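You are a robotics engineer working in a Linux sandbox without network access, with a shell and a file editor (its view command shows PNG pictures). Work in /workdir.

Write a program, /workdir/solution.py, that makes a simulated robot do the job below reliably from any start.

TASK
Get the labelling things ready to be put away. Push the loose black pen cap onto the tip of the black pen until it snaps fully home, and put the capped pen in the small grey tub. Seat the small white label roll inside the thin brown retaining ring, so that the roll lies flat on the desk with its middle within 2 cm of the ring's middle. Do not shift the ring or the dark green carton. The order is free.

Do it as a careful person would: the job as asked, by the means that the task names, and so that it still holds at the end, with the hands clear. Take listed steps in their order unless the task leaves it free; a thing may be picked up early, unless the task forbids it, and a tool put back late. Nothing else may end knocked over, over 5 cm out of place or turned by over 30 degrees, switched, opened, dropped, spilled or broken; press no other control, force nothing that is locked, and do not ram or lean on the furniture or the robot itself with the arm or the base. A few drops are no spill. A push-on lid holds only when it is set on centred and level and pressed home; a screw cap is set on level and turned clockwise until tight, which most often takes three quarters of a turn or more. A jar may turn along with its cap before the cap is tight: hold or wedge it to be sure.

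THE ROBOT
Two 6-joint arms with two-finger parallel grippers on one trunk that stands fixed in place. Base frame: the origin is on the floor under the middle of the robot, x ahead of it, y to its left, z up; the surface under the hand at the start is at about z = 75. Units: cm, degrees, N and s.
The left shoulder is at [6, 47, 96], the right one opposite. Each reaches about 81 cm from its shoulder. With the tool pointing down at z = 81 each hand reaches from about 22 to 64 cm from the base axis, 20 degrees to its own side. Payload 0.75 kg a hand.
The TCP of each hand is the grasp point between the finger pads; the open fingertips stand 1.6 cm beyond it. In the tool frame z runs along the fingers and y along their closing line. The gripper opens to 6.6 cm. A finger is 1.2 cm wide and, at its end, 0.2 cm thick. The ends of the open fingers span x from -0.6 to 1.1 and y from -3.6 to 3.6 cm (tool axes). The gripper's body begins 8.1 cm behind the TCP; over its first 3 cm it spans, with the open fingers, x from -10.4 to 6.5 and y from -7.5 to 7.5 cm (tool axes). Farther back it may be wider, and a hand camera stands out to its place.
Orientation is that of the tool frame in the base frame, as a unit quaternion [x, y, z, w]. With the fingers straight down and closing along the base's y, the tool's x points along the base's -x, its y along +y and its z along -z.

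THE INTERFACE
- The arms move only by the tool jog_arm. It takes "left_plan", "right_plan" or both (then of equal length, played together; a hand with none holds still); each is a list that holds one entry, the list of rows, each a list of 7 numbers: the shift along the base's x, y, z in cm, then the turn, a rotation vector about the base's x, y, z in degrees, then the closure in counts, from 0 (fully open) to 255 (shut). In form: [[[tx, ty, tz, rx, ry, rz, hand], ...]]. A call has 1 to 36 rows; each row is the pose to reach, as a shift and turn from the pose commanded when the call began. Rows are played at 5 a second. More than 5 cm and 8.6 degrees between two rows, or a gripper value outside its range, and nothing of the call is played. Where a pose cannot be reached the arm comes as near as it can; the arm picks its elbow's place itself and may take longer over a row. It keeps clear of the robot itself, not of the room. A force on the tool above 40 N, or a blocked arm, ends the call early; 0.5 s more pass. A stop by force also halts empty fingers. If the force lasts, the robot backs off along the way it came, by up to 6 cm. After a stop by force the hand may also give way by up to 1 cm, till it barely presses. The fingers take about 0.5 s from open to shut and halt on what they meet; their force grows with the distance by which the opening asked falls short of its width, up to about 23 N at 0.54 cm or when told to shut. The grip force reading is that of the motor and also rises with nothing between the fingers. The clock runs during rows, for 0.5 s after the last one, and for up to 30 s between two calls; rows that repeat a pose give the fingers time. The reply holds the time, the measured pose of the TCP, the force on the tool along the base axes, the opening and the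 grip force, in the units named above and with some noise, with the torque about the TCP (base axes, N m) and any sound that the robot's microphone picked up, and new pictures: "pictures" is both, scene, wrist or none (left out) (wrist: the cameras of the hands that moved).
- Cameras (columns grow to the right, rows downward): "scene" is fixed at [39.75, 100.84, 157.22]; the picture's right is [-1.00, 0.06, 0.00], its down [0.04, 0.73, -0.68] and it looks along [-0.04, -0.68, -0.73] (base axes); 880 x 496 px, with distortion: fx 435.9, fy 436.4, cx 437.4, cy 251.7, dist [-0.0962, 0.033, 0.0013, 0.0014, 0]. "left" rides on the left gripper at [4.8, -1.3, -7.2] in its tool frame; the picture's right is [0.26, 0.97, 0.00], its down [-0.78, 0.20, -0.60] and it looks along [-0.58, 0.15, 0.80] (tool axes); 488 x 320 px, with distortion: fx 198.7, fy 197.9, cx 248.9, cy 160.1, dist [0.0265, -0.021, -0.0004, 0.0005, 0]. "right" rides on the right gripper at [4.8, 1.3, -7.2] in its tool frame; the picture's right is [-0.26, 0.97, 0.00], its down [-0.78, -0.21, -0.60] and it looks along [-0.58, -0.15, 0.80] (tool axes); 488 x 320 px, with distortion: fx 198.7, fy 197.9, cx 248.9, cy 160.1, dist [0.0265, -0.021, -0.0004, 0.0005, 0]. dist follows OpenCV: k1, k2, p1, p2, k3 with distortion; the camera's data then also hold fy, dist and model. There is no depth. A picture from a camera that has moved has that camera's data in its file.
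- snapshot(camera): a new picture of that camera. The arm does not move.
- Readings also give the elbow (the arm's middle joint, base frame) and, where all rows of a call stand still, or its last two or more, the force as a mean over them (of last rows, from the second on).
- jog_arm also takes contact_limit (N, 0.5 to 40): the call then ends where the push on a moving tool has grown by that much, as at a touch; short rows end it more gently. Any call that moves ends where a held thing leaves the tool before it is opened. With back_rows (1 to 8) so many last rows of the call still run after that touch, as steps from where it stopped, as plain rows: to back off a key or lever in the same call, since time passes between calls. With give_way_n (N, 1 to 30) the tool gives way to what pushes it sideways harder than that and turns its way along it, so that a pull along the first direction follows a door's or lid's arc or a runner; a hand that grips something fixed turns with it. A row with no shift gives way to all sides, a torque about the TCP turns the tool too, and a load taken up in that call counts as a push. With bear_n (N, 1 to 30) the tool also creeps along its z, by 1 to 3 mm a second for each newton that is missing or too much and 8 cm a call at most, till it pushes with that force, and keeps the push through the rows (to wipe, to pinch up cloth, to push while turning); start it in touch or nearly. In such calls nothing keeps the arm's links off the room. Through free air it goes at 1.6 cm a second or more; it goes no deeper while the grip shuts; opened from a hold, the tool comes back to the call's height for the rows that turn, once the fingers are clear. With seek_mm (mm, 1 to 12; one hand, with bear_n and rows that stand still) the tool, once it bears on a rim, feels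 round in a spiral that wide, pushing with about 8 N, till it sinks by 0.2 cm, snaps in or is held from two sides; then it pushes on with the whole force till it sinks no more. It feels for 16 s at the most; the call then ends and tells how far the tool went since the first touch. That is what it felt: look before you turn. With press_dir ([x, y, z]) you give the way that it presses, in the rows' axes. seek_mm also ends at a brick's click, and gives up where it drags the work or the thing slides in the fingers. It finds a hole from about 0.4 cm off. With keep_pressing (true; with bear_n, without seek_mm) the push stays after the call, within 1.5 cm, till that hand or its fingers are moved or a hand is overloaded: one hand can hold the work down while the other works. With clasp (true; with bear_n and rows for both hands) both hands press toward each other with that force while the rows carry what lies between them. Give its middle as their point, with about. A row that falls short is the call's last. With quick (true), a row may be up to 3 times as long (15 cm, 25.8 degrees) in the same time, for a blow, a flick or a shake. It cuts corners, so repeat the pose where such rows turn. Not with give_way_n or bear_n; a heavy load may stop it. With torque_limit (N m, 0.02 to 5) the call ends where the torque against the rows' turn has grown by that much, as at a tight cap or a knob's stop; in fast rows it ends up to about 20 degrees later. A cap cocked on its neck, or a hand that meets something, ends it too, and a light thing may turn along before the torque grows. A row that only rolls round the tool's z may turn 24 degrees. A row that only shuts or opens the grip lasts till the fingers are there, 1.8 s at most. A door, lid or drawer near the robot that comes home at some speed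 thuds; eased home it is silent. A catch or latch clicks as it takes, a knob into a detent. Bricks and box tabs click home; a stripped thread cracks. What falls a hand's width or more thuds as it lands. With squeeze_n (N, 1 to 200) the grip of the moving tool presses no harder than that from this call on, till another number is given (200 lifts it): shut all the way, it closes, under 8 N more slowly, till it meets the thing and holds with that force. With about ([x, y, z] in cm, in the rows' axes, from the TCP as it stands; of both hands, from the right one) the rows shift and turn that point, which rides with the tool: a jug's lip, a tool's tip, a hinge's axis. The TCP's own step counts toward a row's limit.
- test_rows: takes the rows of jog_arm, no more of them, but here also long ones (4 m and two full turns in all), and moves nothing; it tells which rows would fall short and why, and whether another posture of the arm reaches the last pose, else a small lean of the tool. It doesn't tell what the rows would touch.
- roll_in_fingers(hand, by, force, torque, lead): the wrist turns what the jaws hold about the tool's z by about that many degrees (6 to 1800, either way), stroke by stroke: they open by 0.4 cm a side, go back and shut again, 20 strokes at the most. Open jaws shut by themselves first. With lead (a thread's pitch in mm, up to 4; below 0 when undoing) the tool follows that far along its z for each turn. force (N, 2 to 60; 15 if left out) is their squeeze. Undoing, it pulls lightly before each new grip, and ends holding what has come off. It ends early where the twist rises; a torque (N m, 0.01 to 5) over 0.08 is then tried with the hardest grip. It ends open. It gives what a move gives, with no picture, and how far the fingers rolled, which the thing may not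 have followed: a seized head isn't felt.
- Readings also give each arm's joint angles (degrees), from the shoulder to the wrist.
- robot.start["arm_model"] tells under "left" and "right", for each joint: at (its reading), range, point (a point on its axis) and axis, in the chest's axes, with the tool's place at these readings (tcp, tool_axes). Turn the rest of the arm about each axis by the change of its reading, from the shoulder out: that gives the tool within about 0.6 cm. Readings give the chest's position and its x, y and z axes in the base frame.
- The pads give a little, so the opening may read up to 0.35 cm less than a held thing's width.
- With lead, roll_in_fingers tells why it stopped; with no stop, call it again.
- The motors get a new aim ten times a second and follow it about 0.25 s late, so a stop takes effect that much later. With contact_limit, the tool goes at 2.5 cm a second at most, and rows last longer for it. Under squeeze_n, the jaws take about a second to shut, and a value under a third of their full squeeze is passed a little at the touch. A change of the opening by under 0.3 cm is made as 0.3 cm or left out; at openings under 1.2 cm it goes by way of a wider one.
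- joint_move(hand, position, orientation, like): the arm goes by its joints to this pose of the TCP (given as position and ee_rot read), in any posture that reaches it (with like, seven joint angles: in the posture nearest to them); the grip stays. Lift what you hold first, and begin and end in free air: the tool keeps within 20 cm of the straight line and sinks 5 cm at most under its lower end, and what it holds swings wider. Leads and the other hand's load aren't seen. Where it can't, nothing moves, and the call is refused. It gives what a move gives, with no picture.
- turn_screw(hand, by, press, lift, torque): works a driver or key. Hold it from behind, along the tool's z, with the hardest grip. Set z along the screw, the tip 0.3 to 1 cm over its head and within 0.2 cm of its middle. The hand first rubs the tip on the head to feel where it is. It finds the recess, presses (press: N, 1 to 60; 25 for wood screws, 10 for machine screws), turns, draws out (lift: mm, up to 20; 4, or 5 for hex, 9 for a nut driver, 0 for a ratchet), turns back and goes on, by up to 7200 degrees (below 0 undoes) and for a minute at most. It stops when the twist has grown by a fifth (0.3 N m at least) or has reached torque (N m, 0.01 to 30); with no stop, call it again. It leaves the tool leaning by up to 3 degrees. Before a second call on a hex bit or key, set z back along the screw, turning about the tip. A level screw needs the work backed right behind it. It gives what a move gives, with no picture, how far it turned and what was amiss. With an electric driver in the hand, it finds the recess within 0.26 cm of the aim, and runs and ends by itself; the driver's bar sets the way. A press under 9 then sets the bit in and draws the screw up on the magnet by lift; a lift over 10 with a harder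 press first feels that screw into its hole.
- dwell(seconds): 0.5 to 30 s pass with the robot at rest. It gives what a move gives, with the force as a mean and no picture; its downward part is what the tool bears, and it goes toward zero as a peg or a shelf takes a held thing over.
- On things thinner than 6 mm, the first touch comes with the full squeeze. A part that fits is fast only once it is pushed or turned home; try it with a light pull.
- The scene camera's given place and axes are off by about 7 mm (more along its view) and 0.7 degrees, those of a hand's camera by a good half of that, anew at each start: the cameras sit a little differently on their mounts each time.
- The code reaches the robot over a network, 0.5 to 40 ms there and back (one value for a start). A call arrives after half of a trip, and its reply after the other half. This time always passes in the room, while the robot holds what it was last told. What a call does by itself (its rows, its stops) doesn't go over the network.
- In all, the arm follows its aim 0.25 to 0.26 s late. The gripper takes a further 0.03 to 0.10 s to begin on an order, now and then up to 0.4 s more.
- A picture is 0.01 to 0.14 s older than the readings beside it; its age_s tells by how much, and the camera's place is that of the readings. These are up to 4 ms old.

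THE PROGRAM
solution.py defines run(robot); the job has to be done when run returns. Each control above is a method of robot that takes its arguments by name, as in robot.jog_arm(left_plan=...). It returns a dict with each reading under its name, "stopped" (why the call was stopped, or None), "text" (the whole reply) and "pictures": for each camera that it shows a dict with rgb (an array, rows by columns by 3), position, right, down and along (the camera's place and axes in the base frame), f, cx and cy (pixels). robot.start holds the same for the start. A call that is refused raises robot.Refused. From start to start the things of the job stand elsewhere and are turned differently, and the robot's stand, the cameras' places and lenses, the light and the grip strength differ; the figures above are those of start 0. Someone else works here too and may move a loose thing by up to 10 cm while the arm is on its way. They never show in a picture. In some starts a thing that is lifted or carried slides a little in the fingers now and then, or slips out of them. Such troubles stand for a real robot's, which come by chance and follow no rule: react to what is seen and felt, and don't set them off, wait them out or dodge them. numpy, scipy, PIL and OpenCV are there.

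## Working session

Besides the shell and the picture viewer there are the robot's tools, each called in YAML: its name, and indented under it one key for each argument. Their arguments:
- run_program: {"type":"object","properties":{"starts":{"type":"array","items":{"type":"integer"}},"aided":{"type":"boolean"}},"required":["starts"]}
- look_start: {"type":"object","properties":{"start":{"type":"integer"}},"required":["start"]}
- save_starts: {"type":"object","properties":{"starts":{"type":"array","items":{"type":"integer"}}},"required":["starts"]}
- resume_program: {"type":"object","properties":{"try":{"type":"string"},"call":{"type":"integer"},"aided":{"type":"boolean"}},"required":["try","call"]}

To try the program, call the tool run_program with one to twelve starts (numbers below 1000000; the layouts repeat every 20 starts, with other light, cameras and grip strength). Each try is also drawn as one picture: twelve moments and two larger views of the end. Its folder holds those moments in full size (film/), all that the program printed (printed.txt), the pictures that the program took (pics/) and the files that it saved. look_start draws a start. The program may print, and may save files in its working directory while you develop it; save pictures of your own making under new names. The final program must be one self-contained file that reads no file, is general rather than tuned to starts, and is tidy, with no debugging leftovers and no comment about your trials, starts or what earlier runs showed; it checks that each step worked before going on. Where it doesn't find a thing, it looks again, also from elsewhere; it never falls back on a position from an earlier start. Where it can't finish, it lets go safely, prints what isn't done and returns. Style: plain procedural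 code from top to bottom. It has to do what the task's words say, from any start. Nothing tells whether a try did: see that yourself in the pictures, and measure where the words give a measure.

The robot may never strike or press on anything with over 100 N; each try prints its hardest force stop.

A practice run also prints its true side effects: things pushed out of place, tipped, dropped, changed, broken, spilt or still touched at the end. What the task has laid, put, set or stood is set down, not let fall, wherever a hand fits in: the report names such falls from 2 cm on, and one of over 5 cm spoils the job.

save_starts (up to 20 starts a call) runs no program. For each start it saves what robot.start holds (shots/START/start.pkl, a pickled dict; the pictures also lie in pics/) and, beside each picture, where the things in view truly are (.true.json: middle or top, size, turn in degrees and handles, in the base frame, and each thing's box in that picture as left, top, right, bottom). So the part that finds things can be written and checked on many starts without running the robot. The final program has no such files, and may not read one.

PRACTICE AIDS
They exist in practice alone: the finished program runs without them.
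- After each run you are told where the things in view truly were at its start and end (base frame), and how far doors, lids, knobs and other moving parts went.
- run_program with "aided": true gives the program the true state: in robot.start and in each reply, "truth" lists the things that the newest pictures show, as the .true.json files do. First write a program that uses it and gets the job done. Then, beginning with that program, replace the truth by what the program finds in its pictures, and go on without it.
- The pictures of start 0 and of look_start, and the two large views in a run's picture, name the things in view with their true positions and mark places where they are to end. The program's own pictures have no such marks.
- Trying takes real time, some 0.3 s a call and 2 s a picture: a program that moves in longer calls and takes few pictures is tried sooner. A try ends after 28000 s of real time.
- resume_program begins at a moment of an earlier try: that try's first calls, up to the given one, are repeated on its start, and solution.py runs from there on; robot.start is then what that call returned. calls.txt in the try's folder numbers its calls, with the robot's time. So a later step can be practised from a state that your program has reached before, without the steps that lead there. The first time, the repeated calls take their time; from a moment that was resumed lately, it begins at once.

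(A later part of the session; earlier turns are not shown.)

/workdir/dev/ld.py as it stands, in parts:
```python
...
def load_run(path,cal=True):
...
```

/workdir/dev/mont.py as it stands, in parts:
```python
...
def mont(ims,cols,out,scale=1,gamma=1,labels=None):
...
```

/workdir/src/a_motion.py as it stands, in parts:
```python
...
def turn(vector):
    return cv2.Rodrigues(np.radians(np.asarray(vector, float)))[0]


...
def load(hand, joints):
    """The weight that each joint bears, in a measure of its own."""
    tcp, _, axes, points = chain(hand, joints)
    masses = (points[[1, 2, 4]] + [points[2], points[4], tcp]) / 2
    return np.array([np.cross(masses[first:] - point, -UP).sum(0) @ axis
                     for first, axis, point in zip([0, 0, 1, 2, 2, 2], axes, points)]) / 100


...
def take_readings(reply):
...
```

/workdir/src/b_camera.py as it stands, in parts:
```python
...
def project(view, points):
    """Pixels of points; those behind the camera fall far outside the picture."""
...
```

```bash
cd /workdir; cat src/b_camera.py; cat dev/t1.py; cat dev/harness.py; cat dev/ld.py; cat dev/mont.py
```

```text
# ------------------------------------------------------------------- cameras

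# A finger's outline in the tool frame; y counts from half the gap outwards.
FINGER_EDGES = np.array([[[0.85, 0.11, 1.6], [1.49, 1.48, -1.6]],
                         [[-0.12, -0.04, 1.6], [0.85, -0.04, 1.6]],
                         [[-1.87, 0.43, -3.4], [-0.12, -0.04, 1.6]]])
FINGER_HULL = np.array([[0.85, -0.04, 1.6], [0.85, 0.11, 1.6], [-0.12, -0.04, 1.6], [-3.0, 0.7, -6.5],
                        [1.5, 1.5, -1.6], [2.2, 0.3, -2.5], [2.4, 2.4, -3.0], [2.4, 2.6, -6.5], [2.4, 0.7, -6.5]])


def view_of(reply, hand):
    picture = reply["pictures"][hand]
    take_readings(reply)
    left, _, right = np.linalg.svd(np.array([picture[key] for key in ("right", "down", "along")]).T)
    place, axes = chain(hand, ARMS[hand]["read"])[:2]
    lens = np.array([[picture["f"], 0, picture["cx"]], [0, picture["fy"], picture["cy"]], [0, 0, 1]])
    view = dict(hand=hand, read=ARMS[hand]["read"], gap=ARMS[hand]["gap"], rgb=picture["rgb"],
                lens=lens, dist=np.array(picture["dist"], float),
                seat=axes.T @ (picture["position"] - place), seat_axes=axes.T @ left @ right)
    view["tone"] = np.log(cv2.GaussianBlur(picture["rgb"].astype(np.float32), (0, 0), 0.8) + 12)
    return place_camera(view)


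def look(robot, hand):
    return view_of(robot.snapshot(camera=hand), hand)


def place_camera(view):
    """Put a view's camera where the calibration has it."""
    arm = ARMS[view["hand"]]
    view["tcp"], view["tool"], view["hinges"], view["points"] = chain(view["hand"], view["read"] + arm["offset"])
    view["eye"] = view["tcp"] + view["tool"] @ (view["seat"] + arm["mount"][:3])
    view["axes"] = view["tool"] @ turn(arm["mount"][3:]) @ view["seat_axes"]
    view["free"] = free_area(view)
    return view


def project(view, points):
    """Pixels of points; those behind the camera fall far outside the picture."""
    local = (np.asarray(points, float) - view["eye"]) @ view["axes"]
    x, y = (np.clip(local[..., i] / np.maximum(local[..., 2], 1e-3), -50, 50) for i in (0, 1))
    k1, k2, p1, p2, k3 = view["dist"]
    square = np.minimum(x * x + y * y, 2.6)
    gain = 1 + square * (k1 + square * (k2 + square * k3))
    x, y = (x * gain + 2 * p1 * x * y + p2 * (square + 2 * x * x),
            y * gain + 2 * p2 * x * y + p1 * (square + 2 * y * y))
    lens = view["lens"]
    return np.stack([x * lens[0, 0] + lens[0, 2], y * lens[1, 1] + lens[1, 2]], -1)


def rays(view, pixels):
    ideal = cv2.undistortPoints(np.asarray(pixels, float).reshape(-1, 1, 2), view["lens"], view["dist"])
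    return unit(np.c_[ideal.reshape(-1, 2), np.ones(len(ideal))] @ view["axes"].T)


def finger_points(tcp, tool, gap, shape, side):
    return tcp + ((shape + [0, gap / 2, 0]) * [1, side, 1]) @ tool.T


def blot(view, mask, points, margin):
    """Clear a mask within the hull of some points."""
    pixels = project(view, points[(points - view["eye"]) @ view["axes"][:, 2] > 0.2])
    if len(pixels) > 2:
        hull = cv2.convexHull(np.round(pixels).astype(np.int32))
        cv2.fillConvexPoly(mask, hull, 0)
        cv2.polylines(mask, [hull], True, 0, 2 * margin + 1)


def free_area(view):
    """The part of the picture that the hand's own fingers leave free."""
    mask = np.zeros(view["rgb"].shape[:2], np.uint8)
    mask[2:-2, 2:-2] = 1
    for side in (-1, 1):
        blot(view, mask, finger_points(view["tcp"], view["tool"], view["gap"], FINGER_HULL, side), 4)
    return mask


def sample(image, pixels):
    if image.ndim == 3:
        return np.stack([sample(image[..., i], pixels) for i in range(image.shape[2])], -1)
    return map_coordinates(image, [pixels[..., 1], pixels[..., 0]], order=1, mode="nearest")


def peak(scores, offsets):
    """For each row of scores the offset of the best, between samples, and that score."""
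    rows, best = np.arange(len(scores)), np.clip(scores.argmax(1), 1, scores.shape[1] - 2)
    before, top, after = scores[rows, best - 1], scores[rows, best], scores[rows, best + 1]
    between = np.clip(0.5 * (before - after) / np.minimum(before - 2 * top + after, -1e-9), -1, 1)
    return offsets[best] + between * (offsets[1] - offsets[0]), top


def soften(errors, scale):
    """Residuals whose squares make a Cauchy loss."""
    return np.sign(errors) * scale * np.sqrt(np.log1p((errors / scale) ** 2))


# --------------------------------------------------------------- calibration

def mount_from_fingers(views):
    """A camera's mount error, and the weight of that finding, from the open fingers' outline."""
    bright = np.percentile([view["tone"].mean(2) for view in views], 85, axis=0)
    bright = np.exp(bright)
    view = dict(views[0])
    shares = np.linspace(0.1, 0.9, 12)[:, None]
    edge = np.vstack([a + (b - a) * shares for a, b in FINGER_EDGES])
    ahead = edge + 0.02 * np.repeat(FINGER_EDGES[:, 1] - FINGER_EDGES[:, 0], len(shares), 0)
    middle = np.c_[np.full(len(edge), 0.4), np.zeros(len(edge)), np.minimum(edge[:, 2], 1.0)]
    edge, ahead, middle = (np.vstack([finger_points(0, np.eye(3), view["gap"], shape, side) for side in (-1, 1)])
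                           for shape in (edge, ahead, middle))

    def seen(mount, points):
        view["eye"], view["axes"] = view["seat"] + mount[:3], turn(mount[3:]) @ view["seat_axes"]
        return project(view, points)

    mount = np.zeros(6)
    for span in (24, 16, 8, 4, 2):
        pixels = seen(mount, edge)
        normals = unit(seen(mount, ahead) - pixels)[:, ::-1] * [1, -1]
        normals *= np.sign(((pixels - seen(mount, middle)) * normals).sum(1))[:, None]
        offsets = np.arange(-span - 1, span + 1.1, 0.5)
        profile = sample(bright, pixels[:, None] + normals[:, None] * offsets[:, None])
        offset, _ = peak(profile[:, 2:] - profile[:, :-2], offsets[1:-1])
        found = pixels + normals * offset[:, None]
        fit = least_squares(lambda m: np.r_[soften(((seen(m, edge) - found) * normals).sum(1), span / 4) * 0.7,
                                            m / 0.3], mount)
        mount = fit.x
    return mount, fit.jac.T @ fit.jac


def spots_of(view):
    if "spots" not in view:
        grey = np.sqrt(cv2.GaussianBlur(view["rgb"].astype(np.float32).mean(2), (0, 0), 0.5))
        grey = np.clip(grey * 235 / np.percentile(grey, 98), 0, 255).astype(np.uint8)
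        sift = cv2.SIFT_create(1200, contrastThreshold=0.015, enable_precise_upscale=True)
        keys, marks = sift.detectAndCompute(grey, cv2.erode(view["free"], np.ones((15, 15), np.uint8)))
        if marks is None:
            return np.zeros((0, 3)), np.zeros((0, 128), np.float32)
        local = rays(view, [key.pt for key in keys]) @ view["axes"]
        view["spots"] = local / local[:, 2:], np.sqrt(marks / marks.sum(1, keepdims=True))
    return view["spots"]


def on_desk(view, local):
    """Where lines of sight, given in the camera's axes, come down among the things on the desk."""
    sight = unit(local @ view["axes"].T)
    return view["eye"] + sight * ((77.0 - view["eye"][2]) / np.minimum(sight[:, 2:], -0.15))


def tracks_in(views):
    """Spots that several views show, each as a list of (view, spot)."""
    parent = {}

    def root(item):
        while parent.setdefault(item, item) != item:
            item = parent[item]
        return item

    for i, j in itertools.combinations(range(len(views)), 2):
        (here, marks), (there, others) = spots_of(views[i]), spots_of(views[j])
        if min(len(here), len(there)) < 10:
            continue
        pairs = np.array([(best.queryIdx, best.trainIdx) for best, second in
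                          cv2.BFMatcher().knnMatch(marks, others, k=2) if best.distance < 0.78 * second.distance])
        if len(pairs) < 10:
            continue
        apart = on_desk(views[i], here[pairs[:, 0]]) - on_desk(views[j], there[pairs[:, 1]])
        pairs = pairs[np.linalg.norm(apart, axis=1) < 16]
        if len(pairs) < 10:
            continue
        _, agree = cv2.findEssentialMat(here[pairs[:, 0], :2], there[pairs[:, 1], :2], np.eye(3),
                                        cv2.RANSAC, 0.999, 0.005)
        if agree is not None and agree.sum() >= 9:
            for a, b in pairs[agree.ravel() > 0]:
                parent[root((i, a))] = root((j, b))
    tracks = {}
    for item in list(parent):
        tracks.setdefault(root(item), []).append(item)
    return [track for track in tracks.values() if len({view for view, _ in track}) == len(track)]


def calibrate(views):
    """Bundle adjustment for both arms' joint offsets and camera mounts.

    Tells how many spots each view has that agree with the result.
    """
    tracks = tracks_in(views)
    if len(tracks) < 20:
        return np.zeros(len(views))
    spots = np.array([np.median([on_desk(views[i], spots_of(views[i])[0][[k]])[0] for i, k in track], axis=0)
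                      for track in tracks])
    guess = spots.copy()
    seen_in = np.array([i for track in tracks for i, _ in track])
    seen_spot = np.repeat(np.arange(len(tracks)), [len(track) for track in tracks])
    seen_at = np.array([spots_of(views[i])[0][k, :2] for track in tracks for i, k in track])
    column = np.array([12 * HANDS.index(view["hand"]) for view in views])[seen_in]
    focal = views[0]["lens"][0, 0]
    prior, centre = np.zeros((24, 24)), np.zeros(24)
    for first, hand in zip((0, 12), HANDS):
        prior[first:first + 6, first:first + 6] = np.diag(np.array([1.5, 1.0, 1.5, 3.0, 3.0, 3.0]) ** -2)
        centre[first + 6:first + 12], prior[first + 6:first + 12, first + 6:first + 12] = ARMS[hand]["fingers"]
    for step in range(36):
        eye, axes, tool, hinges, points = (np.array([view[key] for view in views])[seen_in]
                                           for key in ("eye", "axes", "tool", "hinges", "points"))
        sight = spots[seen_spot] - eye
        local = np.einsum("nij,ni->nj", axes, sight)
        depth = np.maximum(local[:, 2:], 3.0)
        errors = (local[:, :2] / depth - seen_at) * focal
        scale = max(0.5, 20 * 0.8 ** step)
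        weight = 1.5 / np.sqrt(1 + (errors ** 2).sum(1) / scale ** 2) / (2 * scale) ** 0.5
        by_spot = (axes[:, :, :2] - axes[:, :, 2:] * (local[:, :2] / depth)[:, None]) * (focal / depth[:, None])
        by_spot = by_spot.transpose(0, 2, 1) * weight[:, None, None]
        tool_axes = tool.transpose(0, 2, 1)
        motions = np.concatenate([np.radians(np.cross(hinges, spots[seen_spot][:, None] - points)), tool_axes,
                                  np.radians(np.cross(tool_axes, sight[:, None]))], 1)
        by_arm = np.zeros((len(errors), 2, 24))
        for first in (0, 12):
            by_arm[column == first, :, first:first + 12] = -(by_spot @ motions.transpose(0, 2, 1))[column == first]
        weighted = errors * weight[:, None]
        own = np.tile(np.eye(3) * 0.002, (len(spots), 1, 1))
        shared, pull = np.zeros((len(spots), 3, 24)), 0.002 * (spots - guess)
        np.add.at(own, seen_spot, by_spot.transpose(0, 2, 1) @ by_spot)
        np.add.at(shared, seen_spot, by_spot.transpose(0, 2, 1) @ by_arm)
        np.add.at(pull, seen_spot, np.einsum("nki,nk->ni", by_spot, weighted))
        own = np.linalg.inv(own)
        state = np.concatenate([np.r_[ARMS[hand]["offset"], ARMS[hand]["mount"]] for hand in HANDS])
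        rows, reduced = by_arm.reshape(-1, 24), (own @ shared).reshape(-1, 24)
        change = -np.linalg.solve(rows.T @ rows + prior - shared.reshape(-1, 24).T @ reduced,
                                  rows.T @ weighted.ravel() + prior @ (state - centre) - reduced.T @ pull.ravel())
        spots -= np.einsum("nij,nj->ni", own, pull + shared @ change)
        for hand, values in zip(HANDS, (state + change).reshape(2, 12)):
            ARMS[hand]["offset"], ARMS[hand]["mount"] = values[:6], values[6:]
        for view in views:
            place_camera(view)
    return np.bincount(seen_in[np.linalg.norm(errors, axis=1) < 0.8], minlength=len(views))

SURVEY={'right':[((36,-28,108),lean(0)),((46,-33,102),lean(45,5,-10)),((32,-20,101),lean(5,25,-25)),((42,-13,103),lean(-35,8,10)),((47,-16,98),lean(90,50,0,True)),((46,-24,98),lean(90,55,-55,True))],
 'left':[((36,28,108),lean(0)),((45,30,103),lean(-45,5,10)),((44,14,102),lean(-90,40,0,True)),((32,20,101),lean(-5,25,25)),((42,15,103),lean(35,8,-10)),((50,13,101),lean(0,40,-15,True))]}
def run(robot):
    set_up(robot)
    views=[]
    for i in range(6):
        swing(robot,{h:SURVEY[h][i] for h in HANDS})
        views+=[look(robot,h) for h in HANDS]
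    for h in HANDS:
        ARMS[h]['fingers']=mount_from_fingers([v for v in views if v['hand']==h]); note(h,ARMS[h]['fingers'][0])
    note(calibrate(views))
    for h in HANDS: note(h,ARMS[h]['offset'],ARMS[h]['mount'])
    T={x['name']:np.array(x['centre']) for x in robot.snapshot(camera='scene')['truth'] if 'centre' in x}
    pen,cap=T['gel pen'],T['pen cap']
    def go(h,p,R,sw=False):
        if sw: swing(robot,{h:(p,R)})
        n=len(_LOG); ok=settle(robot,{h:(p,R)}); note('go',h,ok,len(_LOG)-n,pose(h)[0]-p,turn_of(pose(h)[1]@R.T)); look(robot,h)
    go('right',np.array([42,-30,100.]),lean(90,55,0,True),True)
    go('left',pen+[-1,0,8],lean(0,40,-15,True))
    go('left',pen+[-3,0,4],lean(0,40,-15,True))
    go('left',pen+[0,0,3],lean(0,40,-15,True))
    go('left',pen+[0,5,9],lean(-20,30,-15,True))
    go('left',pen+[0,3,8],lean(-90,40,0),True)
    go('left',pen+[2,-1,3],lean(-90,40,0))
    go('left',pen+[-3,-1,3],lean(-90,40,0))
    go('left',cap+[0,1,4],lean(-90,50,0))
    go('left',np.array([40,30,100.]),lean(-60,20,0))
    go('right',cap+[0,-4,6],lean(90,55,0,True))
    go('right',cap+[0,-2,2.5],lean(90,55,0,True))
    go('right',cap+[0,0,6],lean(90,55,-50,True))
    go('right',cap+[1,0,3],lean(90,40,-50,True))
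    go('right',np.array([42,-30,100.]),lean(90,55,0,True))
    for g in (4.5,3,1.5,1.0,0):
        set_grip(robot,'right',counts_for(g)); note(g,ARMS['right']['gap']); look(robot,'right')
    set_grip(robot,'right',0)
    if 'small label roll' in T:
        swing(robot,{'right':(T['small label roll']+[-2,-3,14],lean(30,15))})
        go('right',T['small label roll']+[0,-3,6],lean(30,15))

# ---- dev harness
import pickle as _pk, time as _tm, traceback as _tb
_LOG=[]
_NOTES=open('notes.txt','w')
def note(*a):
    print(len(_LOG)-1,*[np.round(x,2).tolist() if isinstance(x,(np.ndarray,float,np.floating)) else x for x in a],file=_NOTES,flush=True)
class _Rec:
    def __init__(s,r): s.r=r; s.start=r.start; s.Refused=r.Refused; _LOG.append(('start',{},r.start,None))
    def __getattr__(s,n):
        def f(**kw):
            o=getattr(s.r,n)(**kw)
            import sys
            fr=sys._getframe(1); st=[]
            while fr and fr.f_code.co_name!='run': st.append(fr.f_code.co_name); fr=fr.f_back
            _LOG.append((n,kw,o,dict(stack=st[::-1],cal={h:(ARMS[h]['offset'].copy(),ARMS[h]['mount'].copy()) for h in HANDS})))
            extra=[l for l in o['text'].split('\n') if not l.startswith(('time','left','right','chest'))]
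            if o['stopped'] or extra: note('REPLY',n,'/'.join(st[::-1]),o['stopped'],extra)
            return o
        return f
_run=run
def run(robot):
    try: _run(_Rec(robot))
    except Exception: note(_tb.format_exc()); raise
    finally: _pk.dump(_LOG,open('log.pkl','wb')); note('cpu',_tm.process_time())
import pickle,sys,glob,numpy as np,cv2
np.set_printoptions(precision=2,suppress=True,linewidth=200)
def note(*a): print(*[np.round(x,2).tolist() if isinstance(x,(np.ndarray,float,np.floating)) else x for x in a])
for _f in sorted(glob.glob('/workdir/src/*.py')): exec(compile(open(_f).read(),_f,'exec'))
from mont import mont
class R0: pass
def load_run(path,cal=True):
    L=pickle.load(open(path+'/log.pkl','rb')); r=R0(); r.start=L[0][2]; set_up(r)
    if cal:
        for h in HANDS: ARMS[h]['offset'],ARMS[h]['mount']=L[-1][3]['cal'][h]
    V=[]
    for i,(n,kw,o,ex) in enumerate(L):
        if n=='snapshot' and kw['camera'] in HANDS:
            v=view_of(o,kw['camera']); v['call']=i; v['stack']=ex['stack']; v['truth']=o.get('truth'); V.append(v)
    return L,V
import sys,cv2,numpy as np
def mont(ims,cols,out,scale=1,gamma=1,labels=None):
    o=[]
    for i,im in enumerate(ims):
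        if isinstance(im,str): im=cv2.imread(im)
        im=(255*(im/255.)**gamma).astype(np.uint8)
        if scale!=1: im=cv2.resize(im,None,fx=scale,fy=scale,interpolation=cv2.INTER_CUBIC if scale>1 else cv2.INTER_AREA)
        im=np.ascontiguousarray(im)
        if labels: cv2.putText(im,str(labels[i]),(3,14),0,0.5,(0,255,255),1)
        o.append(im)
    H=max(i.shape[0] for i in o);W=max(i.shape[1] for i in o)
    o=[cv2.copyMakeBorder(i,0,H-i.shape[0],0,W-i.shape[1],0) for i in o]
    while len(o)%cols:o.append(o[0]*0)
    cv2.imwrite(out,np.vstack([np.hstack(o[i:i+cols]) for i in range(0,len(o),cols)]))
if __name__=='__main__':
    mont(sys.argv[4:],int(sys.argv[1]),'/workdir/v/a.png',float(sys.argv[2]),float(sys.argv[3]),[a.split('/')[-1] for a in sys.argv[4:]])
```

run_program:
  starts: [8]
  aided: true

```text
start 8: the program crashed; ended at 3 s after 2 calls; force stops 0; side effects: none; picture: runs/006_start8/film.png
truly, at the start (base frame, cm): gel pen middle [52.0, 4.2, 85.8], turned -90.0 degrees; desk waste tub middle [45.8, 17.4, 78.0], turned -38.0 degrees; small label roll middle [40.4, -13.5, 76.8], turned -50.0 degrees; bare desk strip top [42.7, 13.0, 75.0], turned -90.0 degrees; pen cap middle [47.7, -3.5, 85.7], turned 0.0 degrees; sealed cragfil carton middle [48.0, 0.0, 80.1], turned -90.0 degrees; brown rubber band middle [36.2, -25.7, 75.1], turned -89.0 degrees; bare phone screen middle [66.2, 13.5, 75.4], turned -93.0 degrees; silicone work mat middle [67.5, 13.0, 75.1], turned -89.0 degrees; lot h pouch middle [67.1, 3.2, 75.6]; protective film middle [66.9, 22.5, 75.6], its own corners [[58.4, 25.4, 75.6], [58.9, 18.5, 75.6], [74.6, 19.6, 75.6], [74.1, 26.5, 75.6]], 100% lying open; filmed phone screen middle [66.5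, 22.5, 75.4], turned -86.0 degrees
truly, at the end (base frame, cm): gel pen middle [52.0, 4.2, 85.8], turned -90.0 degrees; desk waste tub middle [45.8, 17.4, 78.0], turned -38.0 degrees; small label roll middle [40.4, -13.5, 76.8], turned -50.0 degrees; bare desk strip top [42.7, 13.0, 75.0], turned -90.0 degrees; brown rubber band middle [36.2, -25.7, 75.1], turned -89.0 degrees; pen cap middle [47.7, -3.5, 85.7], turned 0.0 degrees; near dust flap of the y-series carton middle [56.7, 52.5, 86.7], turned to 142.0 degrees (shut 0.0, open 150.0); y-series carton tuck flap middle [67.8, 46.1, 95.7], turned to 18.0 degrees (shut 4.0, open 90.0); y-series carton lid middle [67.8, 46.0, 90.4], turned to 100.0 degrees (shut 0.0, open 175.0); sealed cragfil carton middle [48.0, 0.0, 80.1], turned -90.0 degrees; tester switch middle [64.4, -24.6, 78.9], turned to -12.0 degrees (shut -12.0, open 12.0); sponge middle [62.0, -40.0, 76.6]; protective film middle [66.9, 22.5, 75.6], its own corners [[58.4, 25.4, 75.6], [58.9, 18.5, 75.6], [74.6, 19.6, 75.6], [74.1, 26.5, 75.6]], 100% lying open; filmed phone screen middle [66.5, 22.5, 75.4], turned -86.0 degrees; lot k pouch middle [67.1, 37.4, 77.2]; test key middle [69.8, -24.6, 78.8], slid to -0.0 (shut 0.0, open 0.2)
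truly, parts that move: near dust flap of the y-series carton turns from 0 (shut) to 150 (open) degrees: 142 at the start, 142 to 142 on the way, 142 at the end; y-series carton tuck flap turns from 4 (shut) to 90 (open) degrees: 18 at the start, 18 to 18 on the way, 18 at the end; y-series carton lid turns from 0 (shut) to 175 (open) degrees: 100 at the start, 100 to 100 on the way, 100 at the end; tester switch turns from -12 (shut) to 12 (open) degrees: -12 at the start, -12 to -12 on the way, -12 at the end; test key slides from 0 (shut) to 2 (open) mm: -0 at the start, -0 to -0 on the way, -0 at the end
Traceback (most recent call last):
  File "solution.py", line 574, in run
    try: _run(_Rec(robot))
         ~~~~^^^^^^^^^^^^^
  File "solution.py", line 521, in run
    views+=[look(robot,h) for h in HANDS]
            ~~~~^^^^^^^^^
  File "solution.py", line 303, in look
    return view_of(robot.snapshot(camera=hand), hand)
  File "solution.py", line 291, in view_of
    take_readings(reply)
    ~~~~~~~~~~~~~^^^^^^^
  File "solution.py", line 157, in take_readings
    axes = Rotation.from_quat(reply[hand + "_ee_rot"]).as_matrix()
                              ~~~~~^^^^^^^^^^^^^^^^^^
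KeyError: 'left_ee_rot'
```

```bash
cd /workdir; python -c "
import pickle
L=pickle.load(open('runs/006_start8/log.pkl','rb'))
for n,kw,o,ex in L: print(n,list(o.keys()),o['text'][:900] if n!='start' else '')
print(L[-1][2]['pictures']['left'].keys())
"; cat runs/006_start8/notes.txt; cat dev/base.py | head -60
```

```text
start ['stopped', 'text', 'time', 'left_position', 'left_ee_rot', 'left_wrist_force', 'left_wrist_torque', 'left_finger_gap', 'left_grip_force', 'left_joint angles', 'left_elbow', 'right_position', 'right_ee_rot', 'right_wrist_force', 'right_wrist_torque', 'right_finger_gap', 'right_grip_force', 'right_joint angles', 'right_elbow', 'chest position', 'chest axes', 'truth', 'pictures', 'arm_model'] 
jog_arm ['stopped', 'text', 'time', 'left_position', 'left_ee_rot', 'left_wrist_force', 'left_wrist_torque', 'left_finger_gap', 'left_grip_force', 'left_joint angles', 'left_elbow', 'right_position', 'right_ee_rot', 'right_wrist_force', 'right_wrist_torque', 'right_finger_gap', 'right_grip_force', 'right_joint angles', 'right_elbow', "left joints allow a turn about the tool's z of", "right joints allow a turn about the tool's z of", 'chest position', 'chest axes', 'truth', 'pictures'] time: 3.0
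left_position: [36.01, 27.98, 107.71]
left_ee_rot: [0.0, 1.0, 0.004, -0.005]
left_wrist_force: [13.4, -10.0, 4.7]
left_wrist_torque: [-0.16, -0.44, 0.03]
left_finger_gap: 6.59
left_grip_force: 0.1
left_joint angles: [32.4, -0.3, 0.0, 87.1, 0.0, 93.9, 32.3]
left_elbow: [10.9, 43.91, 126.0]
right_position: [36.02, -27.83, 107.93]
right_ee_rot: [-0.001, 1.0, -0.002, -0.001]
right_wrist_force: [11.2, 9.0, 6.4]
right_wrist_torque: [-0.15, 0.41, 0.0]
right_finger_gap: 6.59
right_grip_force: 0.2
right_joint angles: [32.6, -0.4, 0.0, 86.8, -0.1, 93.8, 32.4]
right_elbow: [10.79, -43.92, 126.01]
left joints allow a turn about the tool's z of: [200.0, -140.0]
right joints allow a turn about the tool's z of: [140.0, -200.0]
chest position: [-0.0, 0.02, 96.0]
chest axes: [[1.0, 0.0, 0.0], [0.0, 1.0, 0.0], [0.0, 0.0, 1.0]]
snapshot ['stopped', 'text', 'taken', 'truth', 'pictures'] taken
dict_keys(['position', 'right', 'down', 'along', 'f', 'cx', 'cy', 'fy', 'dist', 'model', 'age_s', 'rgb'])
2 REPLY snapshot look None ['taken']
2 Traceback (most recent call last):
  File "solution.py", line 574, in run
    try: _run(_Rec(robot))
         ~~~~^^^^^^^^^^^^^
  File "solution.py", line 521, in run
    views+=[look(robot,h) for h in HANDS]
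            ~~~~^^^^^^^^^
  File "solution.py", line 303, in look
    return view_of(robot.snapshot(camera=hand), hand)
  File "solution.py", line 291, in view_of
    take_readings(reply)
    ~~~~~~~~~~~~~^^^^^^^
  File "solution.py", line 157, in take_readings
    axes = Rotation.from_quat(reply[hand + "_ee_rot"]).as_matrix()
                              ~~~~~^^^^^^^^^^^^^^^^^^
KeyError: 'left_ee_rot'

2 cpu 0.67
import numpy as np, cv2, pickle
from scipy.spatial.transform import Rotation as Rot
LOG=[]
CMD={}
LAST={}
def keep(tag,r):
    LAST['r']=r
    LOG.append((tag,r,{h:(CMD[h][0].copy(),CMD[h][1].copy(),CMD[h][2]) for h in CMD}))
    return r
def dump():
    pickle.dump(LOG,open('log.pkl','wb'))
def pose(r,h):
    return np.array(r[h+'_position'],float),Rot.from_quat(r[h+'_ee_rot']).as_matrix()
def init(robot):
    for h in ('left','right'):
        p,R=pose(robot.start,h); CMD[h]=[p,R,0]
    keep('start',robot.start)
def rv(v): return Rot.from_rotvec(v,degrees=True).as_matrix()
def vr(R): return Rot.from_matrix(R).as_rotvec(degrees=True)
DOWN=np.array([[-1.,0,0],[0,1,0],[0,0,-1]])
def tool(yaw=0,pitch=0,roll=0):
    return rv([0,0,yaw])@rv([roll,0,0])@rv([0,pitch,0])@DOWN
def move(robot,tag='',step=3.0,turn=7.0,hold=1,**kw):
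    T={h:kw.pop(h) for h in ('left','right') if h in kw}
    n=1
    for h,(p,R,g) in T.items():
        n=max(n,int(np.ceil(np.linalg.norm(np.array(p)-CMD[h][0])/step)),int(np.ceil(np.linalg.norm(vr(R@CMD[h][1].T))/turn)))
    n=min(n,36-hold)
    plans={}
    for h,(p,R,g) in T.items():
        d=np.array(p)-CMD[h][0]; w=vr(R@CMD[h][1].T)
        plans[h+'_plan']=[[[*map(float,d*min(1,i/n)),*map(float,w*min(1,i/n)),int(g)] for i in range(1,n+1+hold)]]
    r=robot.jog_arm(**plans,**kw)
    for h,(p,R,g) in T.items():
        CMD[h]=[np.array(p,float),R,g]
        q,Q=pose(r,h)
        print(tag,h,'t',r['time'],'cmd',np.round(p,2),'err',(q-p).round(2),vr(Q@R.T).round(1),'F',r[h+'_wrist_force'],'gap',r[h+'_finger_gap'],r[h+'_grip_force'],'J',r[h+'_joint angles'],r['stopped'])
    return keep(tag,r)
def thing(r,name):
    for x in r['truth']:
        if x['name']==name: return x
def fk(m,q):
    R=np.eye(3); t=np.zeros(3)
    for i in range(7):
        if i==2: continue
        a=np.array(m['axis'][i],float); a/=np.linalg.norm(a); p=np.array(m['point'][i])
        Q=rv(a*(q[i]-m['at'][i]))
        t=R@(p-Q@p)+t; R=R@Q
    A=np.array(m['tool_axes']).T
    return R@np.array(m['tcp'])+t+[0,0,96],R@A
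def reach(h,p,R):
    return np.linalg.norm(np.array(p)-20*R[:,2]-[6,47 if h=='left' else -47,96])
def lean(heading,tilt,flip=False,roll=0):
    # fingers lean by tilt towards heading; flip puts the camera on top
    return rv([0,0,heading])@rv([roll,0,0])@rv([0,-tilt,0])@DOWN@rv([0,0,180 if flip else 0])
```

```bash
cd /workdir; python -c "
import pickle,numpy as np
from scipy.spatial.transform import Rotation as Rot
np.set_printoptions(precision=4,suppress=True,linewidth=200)
L=pickle.load(open('runs/006_start8/log.pkl','rb'))
def seat(r,p,h):
    R=Rot.from_quat(r[h+'_ee_rot']).as_matrix(); A=np.array([p[k] for k in ('right','down','along')]).T
    return R.T@(p['position']-np.array(r[h+'_position'])),Rot.from_matrix(R.T@A).as_rotvec(degrees=True)
p=L[2][2]['pictures']['left']; print({k:v for k,v in p.items() if k!='rgb'})
print(seat(L[0][2],L[0][2]['pictures']['left'],'left')); print(seat(L[1][2],p,'left'))
L=pickle.load(open('runs/005_start11/log.pkl','rb'))
for t,r,c in L:
    if 'left' in r.get('pictures',{}) and 'left_ee_rot' in r: print(t,*seat(r,r['pictures']['left'],'left'))
"
```

```text
{'position': array([ 31.28,  26.64, 115.05]), 'right': array([-0.2544,  0.9671,  0.0096]), 'down': array([0.7829, 0.2001, 0.5891]), 'along': array([ 0.5678,  0.1573, -0.808 ]), 'f': 198.7, 'cx': 248.9, 'cy': 160.1, 'fy': 197.9, 'dist': array([ 0.0265, -0.021 , -0.0004,  0.0005,  0.    ]), 'model': 'radial', 'age_s': 0.042}
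(array([ 4.7613, -1.2963, -7.3148]), array([-31.0502, -23.9239,  72.4518]))
(array([ 4.8032, -1.2814, -7.3028]), array([-31.0302, -23.9765,  72.5283]))Traceback (most recent call last):
  File "<string>", line 12, in <module>
    for t,r,c in L:
        ^^^^^
ValueError: too many values to unpack (expected 3)
```

```bash
cd /workdir; python - <<'E'
import re
s=open('src/b_camera.py').read()
s=s.replace('''    picture = reply["pictures"][hand]
    take_readings(reply)
''','''    picture = reply["pictures"][hand]
''')
open('src/b_camera.py','w').write(s)
s=open('dev/ld.py').read()
s=s.replace('''        if n=='snapshot' and''','''        if 'left_ee_rot' in o: take_readings(o)
        if n=='snapshot' and''')
open('dev/ld.py','w').write(s)
s=open('dev/harness.py').read()
s=s.replace("('time','left','right','chest')","('time','left','right','chest','taken')")
open('dev/harness.py','w').write(s)
E
cat src/a_motion.py src/b_camera.py dev/t1.py dev/harness.py > solution.py
```

```text
(no output)
```

run_program:
  starts: [8]
  aided: true

```text
start 8: the program ran to its end; ended at 139 s after 132 calls; force stops 0; side effects: none; picture: runs/007_start8/film.png
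truly, at the start (base frame, cm): gel pen middle [52.0, 4.2, 85.8], turned -90.0 degrees; desk waste tub middle [45.8, 17.4, 78.0], turned -38.0 degrees; small label roll middle [40.4, -13.5, 76.8], turned -50.0 degrees; bare desk strip top [42.7, 13.0, 75.0], turned -90.0 degrees; pen cap middle [47.7, -3.5, 85.7], turned 0.0 degrees; sealed cragfil carton middle [48.0, 0.0, 80.1], turned -90.0 degrees; brown rubber band middle [36.2, -25.7, 75.1], turned -89.0 degrees; bare phone screen middle [66.2, 13.5, 75.4], turned -93.0 degrees; silicone work mat middle [67.5, 13.0, 75.1], turned -89.0 degrees; lot h pouch middle [67.1, 3.2, 75.6]; protective film middle [66.9, 22.5, 75.6], its own corners [[58.4, 25.4, 75.6], [58.9, 18.5, 75.6], [74.6, 19.6, 75.6], [74.1, 26.5, 75.6]], 100% lying open; filmed phone screen middle [66.5, 22.5, 75.4], turned -86.0 degrees
truly, at the end (base frame, cm): gel pen middle [52.1, 4.2, 85.8], turned -90.0 degrees; desk waste tub middle [45.8, 17.4, 78.0], turned -38.0 degrees; small label roll middle [40.4, -13.5, 76.8], turned -50.0 degrees; bare desk strip top [42.7, 13.0, 75.0], turned -90.0 degrees; brown rubber band middle [36.2, -25.7, 75.1], turned -89.0 degrees; pen cap middle [47.9, -3.5, 85.7], turned -1.0 degrees; sealed cragfil carton middle [48.1, 0.0, 80.1], turned -90.0 degrees; tester switch middle [64.4, -24.6, 78.9], turned to -12.0 degrees (shut -12.0, open 12.0); test key middle [69.8, -24.6, 78.8], slid to -0.0 (shut 0.0, open 0.2); near dust flap of the y-series carton middle [56.7, 52.5, 86.7], turned to 142.0 degrees (shut 0.0, open 150.0); screen tester middle [71.0, -19.0, 77.4], turned -90.0 degrees; sponge middle [62.0, -40.0, 76.6]; y-series carton tuck flap middle [67.8, 46.1, 95.7], turned to 18.0 degrees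 (shut 4.0, open 90.0); y-series carton lid middle [67.8, 46.0, 90.4], turned to 100.0 degrees (shut 0.0, open 175.0); lot h pouch middle [67.1, 3.2, 75.6]; contact bar middle [74.2, -6.8, 85.2], turned to 110.0 degrees (shut 0.0, open 110.0)
truly, parts that move: near dust flap of the y-series carton turns from 0 (shut) to 150 (open) degrees: 142 at the start, 142 to 142 on the way, 142 at the end; y-series carton tuck flap turns from 4 (shut) to 90 (open) degrees: 18 at the start, 18 to 18 on the way, 18 at the end; y-series carton lid turns from 0 (shut) to 175 (open) degrees: 100 at the start, 100 to 100 on the way, 100 at the end; tester switch turns from -12 (shut) to 12 (open) degrees: -12 at the start, -12 to -12 on the way, -12 at the end; test key slides from 0 (shut) to 2 (open) mm: -0 at the start, -0 to -0 on the way, -0 at the end; contact bar turns from 0 (shut) to 110 (open) degrees: 110 at the start, 110 to 110 on the way, 110 at the end
```

```bash
cd /workdir; cat runs/007_start8/notes.txt; cat > dev/show.py <<'E'
import sys; sys.path.insert(0,'/workdir/dev')
from ld import *
L,V=load_run(sys.argv[1]); a,b=int(sys.argv[2]),int(sys.argv[3]); cols=int(sys.argv[4]) if len(sys.argv)>4 else 3
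sc=float(sys.argv[5]) if len(sys.argv)>5 else 1
ims=[]
def box(v,im,c,s,yaw,col):
    R=turn([0,0,yaw]); P=np.array(list(itertools.product([-.5,.5],repeat=3)))*s@R.T+c
    for i in range(8):
        for j in range(i):
            if bin(i^j).count('1')==1:
                q=project(v,np.linspace(P[i],P[j],12))
                for x in q: 
                    if abs(x).max()<2000: cv2.circle(im,tuple(np.round(x*16).astype(int)),8,col,-1,16,4)
for v in V[a:b]:
    im=np.ascontiguousarray(v['rgb'][...,::-1]).copy()
    if len(sys.argv)>6:
        cs,_=cv2.findContours(1-v['free'],cv2.RETR_LIST,cv2.CHAIN_APPROX_NONE); cv2.drawContours(im,cs,-1,(255,0,255),1)
        for t in v['truth'] or []:
            if t['name'] in ('sealed cragfil carton',): box(v,im,np.array(t['centre']),np.array(t['size']),t['yaw'],(0,0,255))
    ims.append(im)
mont(ims,cols,'/workdir/v/a.png',sc,0.8,[f"{a+i} {v['hand'][0]} c{v['call']}" for i,v in enumerate(V[a:b])])
print(len(V))
E
python dev/show.py runs/007_start8 0 12 3 1 1
```

```text
19 left [0.39, -0.42, 0.14, 0.06, 0.02, -0.04]
19 right [-0.51, -0.13, -0.15, 0.02, -0.13, 0.08]
19 [40, 56, 49, 75, 68, 20, 30, 39, 49, 42, 56, 85]
19 left [2.53, 0.23, -0.55, -5.01, -2.85, 2.48] [0.4, -0.41, 0.15, 0.1, -0.08, -0.02]
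19 right [-0.57, -0.09, -0.31, 0.72, -0.29, -3.25] [-0.49, -0.12, -0.13, 0.09, -0.34, 0.11]
23 go right True 2 [0.05, 0.01, 0.03] [0.04, -0.17, 0.05]
32 go left True 8 [-0.01, 0.11, -0.03] [0.09, -0.11, -0.0]
38 go left True 5 [-0.01, 0.02, 0.06] [0.1, 0.15, 0.0]
44 go left True 5 [-0.03, 0.05, -0.02] [0.13, -0.22, -0.01]
48 go left True 3 [-0.05, -0.05, 0.04] [-0.11, 0.05, -0.23]
58 go left True 8 [-0.03, -0.03, -0.01] [0.24, -0.02, -0.16]
63 go left True 4 [-0.07, -0.02, -0.01] [-0.11, 0.24, -0.2]
70 go left True 6 [0.04, 0.01, 0.05] [0.12, -0.32, -0.15]
77 go left True 6 [0.03, 0.03, -0.02] [-0.12, -0.04, 0.03]
80 go left True 2 [0.04, -0.0, 0.02] [0.08, 0.09, 0.2]
82 go right True 1 [0.05, 0.05, 0.03] [-0.18, -0.27, 0.16]
90 go right True 7 [0.02, 0.01, 0.08] [-0.02, -0.07, 0.12]
99 go right True 8 [-0.01, -0.0, -0.1] [-0.03, -0.08, -0.16]
108 go right True 8 [0.07, 0.01, 0.08] [0.17, -0.08, -0.23]
116 go right True 7 [0.02, -0.0, 0.07] [0.34, 0.19, -0.13]
118 4.5 4.5
120 3 3.01
122 1.5 1.5
124 1.0 0.99
126 0 0.0
131 go right True 2 [-0.04, -0.05, -0.03] [-0.24, -0.04, 0.0]
132 cpu 3.32
33
```

View /workdir/v/a.png

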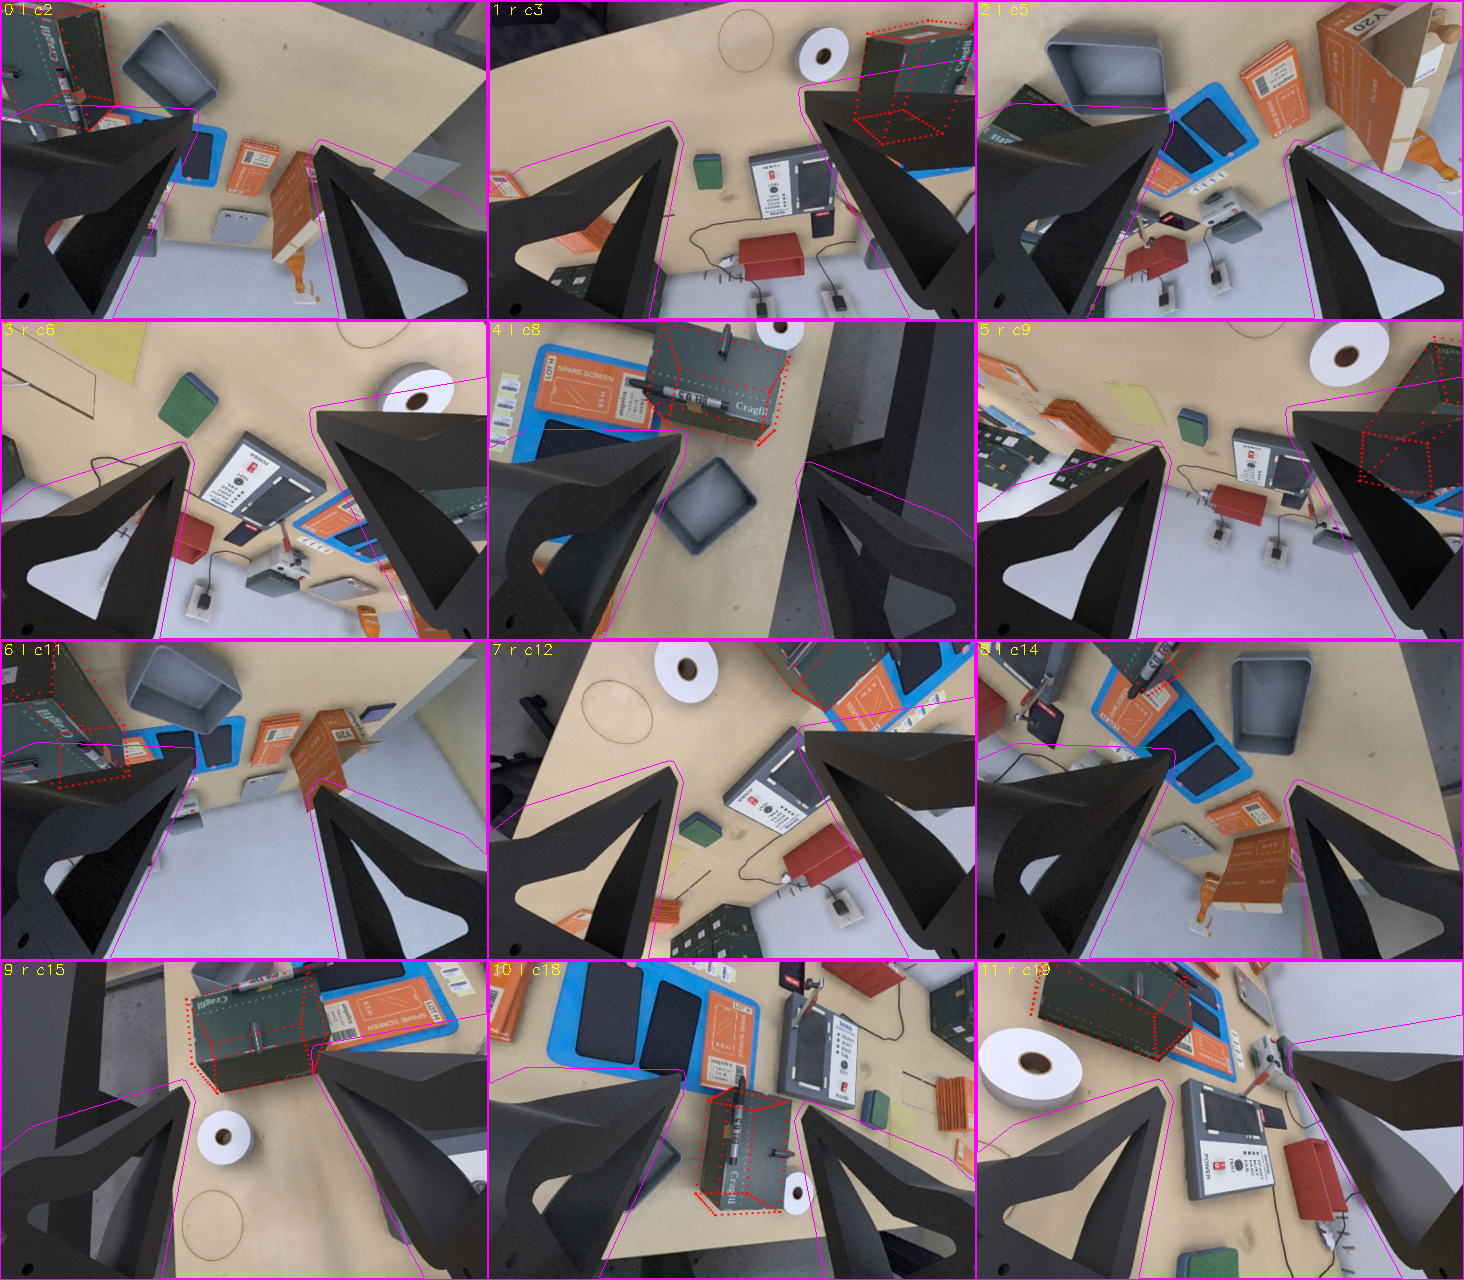

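```bash
cd /workdir; python dev/show.py runs/007_start8 12 27 3 1; python - <<'E'
import sys; sys.path.insert(0,'/workdir/dev')
from ld import *
L,V=load_run('runs/007_start8')
for v in V[12:27]:
    print(v['call'],[ (t['name'][:8],t['centre'],t['size'],t['yaw']) for t in v['truth'] if t['name'] in('sealed cragfil carton','pen cap','gel pen')])
E
```

```text
33
24 [('gel pen', [52.0, 4.2, 85.8], [1.0, 1.0, 12.8], -90.0), ('pen cap', [47.7, -3.5, 85.7], [1.0, 1.3, 4.2], 0.0), ('sealed c', [48.0, 0.0, 80.1], [10.0, 16.5, 10.3], -90.0)]
33 [('gel pen', [52.0, 4.2, 85.8], [1.0, 1.0, 12.8], -90.0), ('pen cap', [47.7, -3.5, 85.7], [1.0, 1.3, 4.2], 0.0), ('sealed c', [48.0, 0.0, 80.1], [10.0, 16.5, 10.3], -90.0)]
39 [('gel pen', [52.0, 4.2, 85.8], [1.0, 1.0, 12.8], -90.0), ('pen cap', [47.7, -3.5, 85.7], [1.0, 1.3, 4.2], 0.0), ('sealed c', [48.0, 0.0, 80.1], [10.0, 16.5, 10.3], -90.0)]
45 [('gel pen', [52.0, 4.2, 85.8], [1.0, 1.0, 12.8], -90.0), ('pen cap', [47.7, -3.5, 85.7], [1.0, 1.3, 4.2], 0.0), ('sealed c', [48.0, 0.0, 80.1], [10.0, 16.5, 10.3], -90.0)]
49 [('gel pen', [52.0, 4.2, 85.8], [1.0, 1.0, 12.8], -90.0), ('pen cap', [47.7, -3.5, 85.7], [1.0, 1.3, 4.2], 0.0), ('sealed c', [48.0, 0.0, 80.1], [10.0, 16.5, 10.3], -90.0)]
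59 [('gel pen', [52.0, 4.2, 85.8], [1.0, 1.0, 12.8], -90.0), ('pen cap', [47.7, -3.5, 85.7], [1.0, 1.3, 4.2], 0.0), ('sealed c', [48.0, 0.0, 80.1], [10.0, 16.5, 10.3], -90.0)]
64 [('gel pen', [52.0, 4.2, 85.8], [1.0, 1.0, 12.8], -90.0), ('pen cap', [47.7, -3.5, 85.7], [1.0, 1.3, 4.2], 0.0), ('sealed c', [48.0, 0.0, 80.1], [10.0, 16.5, 10.3], -90.0)]
71 [('gel pen', [52.0, 4.2, 85.8], [1.0, 1.0, 12.8], -90.0), ('pen cap', [47.7, -3.5, 85.7], [1.0, 1.3, 4.2], 0.0), ('sealed c', [48.0, 0.0, 80.1], [10.0, 16.5, 10.3], -90.0)]
78 [('gel pen', [52.0, 4.2, 85.8], [1.0, 1.0, 12.8], -90.0), ('pen cap', [47.7, -3.5, 85.7], [1.0, 1.3, 4.2], 0.0), ('sealed c', [48.0, 0.0, 80.1], [10.0, 16.5, 10.3], -90.0)]
81 [('gel pen', [52.0, 4.2, 85.8], [1.0, 1.0, 12.8], -90.0), ('pen cap', [47.7, -3.5, 85.7], [1.0, 1.3, 4.2], 0.0), ('sealed c', [48.0, 0.0, 80.1], [10.0, 16.5, 10.3], -90.0)]
83 [('gel pen', [52.0, 4.2, 85.8], [1.0, 1.0, 12.8], -90.0), ('pen cap', [47.7, -3.5, 85.7], [1.0, 1.3, 4.2], 0.0), ('sealed c', [48.0, 0.0, 80.1], [10.0, 16.5, 10.3], -90.0)]
91 [('gel pen', [52.0, 4.2, 85.8], [1.0, 1.0, 12.8], -90.0), ('pen cap', [47.7, -3.5, 85.7], [1.0, 1.3, 4.2], 0.0), ('sealed c', [48.0, 0.0, 80.1], [10.0, 16.5, 10.3], -90.0)]
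100 [('gel pen', [52.0, 4.2, 85.8], [1.0, 1.0, 12.8], -90.0), ('pen cap', [47.7, -3.5, 85.7], [1.0, 1.3, 4.2], 0.0), ('sealed c', [48.0, 0.0, 80.1], [10.0, 16.5, 10.3], -90.0)]
109 [('gel pen', [52.1, 4.3, 85.7], [1.0, 1.0, 12.8], -90.0), ('pen cap', [47.9, -3.4, 85.7], [1.0, 1.3, 4.2], -1.0), ('sealed c', [48.1, 0.1, 80.1], [10.0, 16.5, 10.3], -90.0)]
117 [('gel pen', [52.1, 4.2, 85.8], [1.0, 1.0, 12.8], -90.0), ('pen cap', [47.9, -3.5, 85.7], [1.0, 1.3, 4.2], -1.0), ('sealed c', [48.1, 0.0, 80.1], [10.0, 16.5, 10.3], -90.0)]
```

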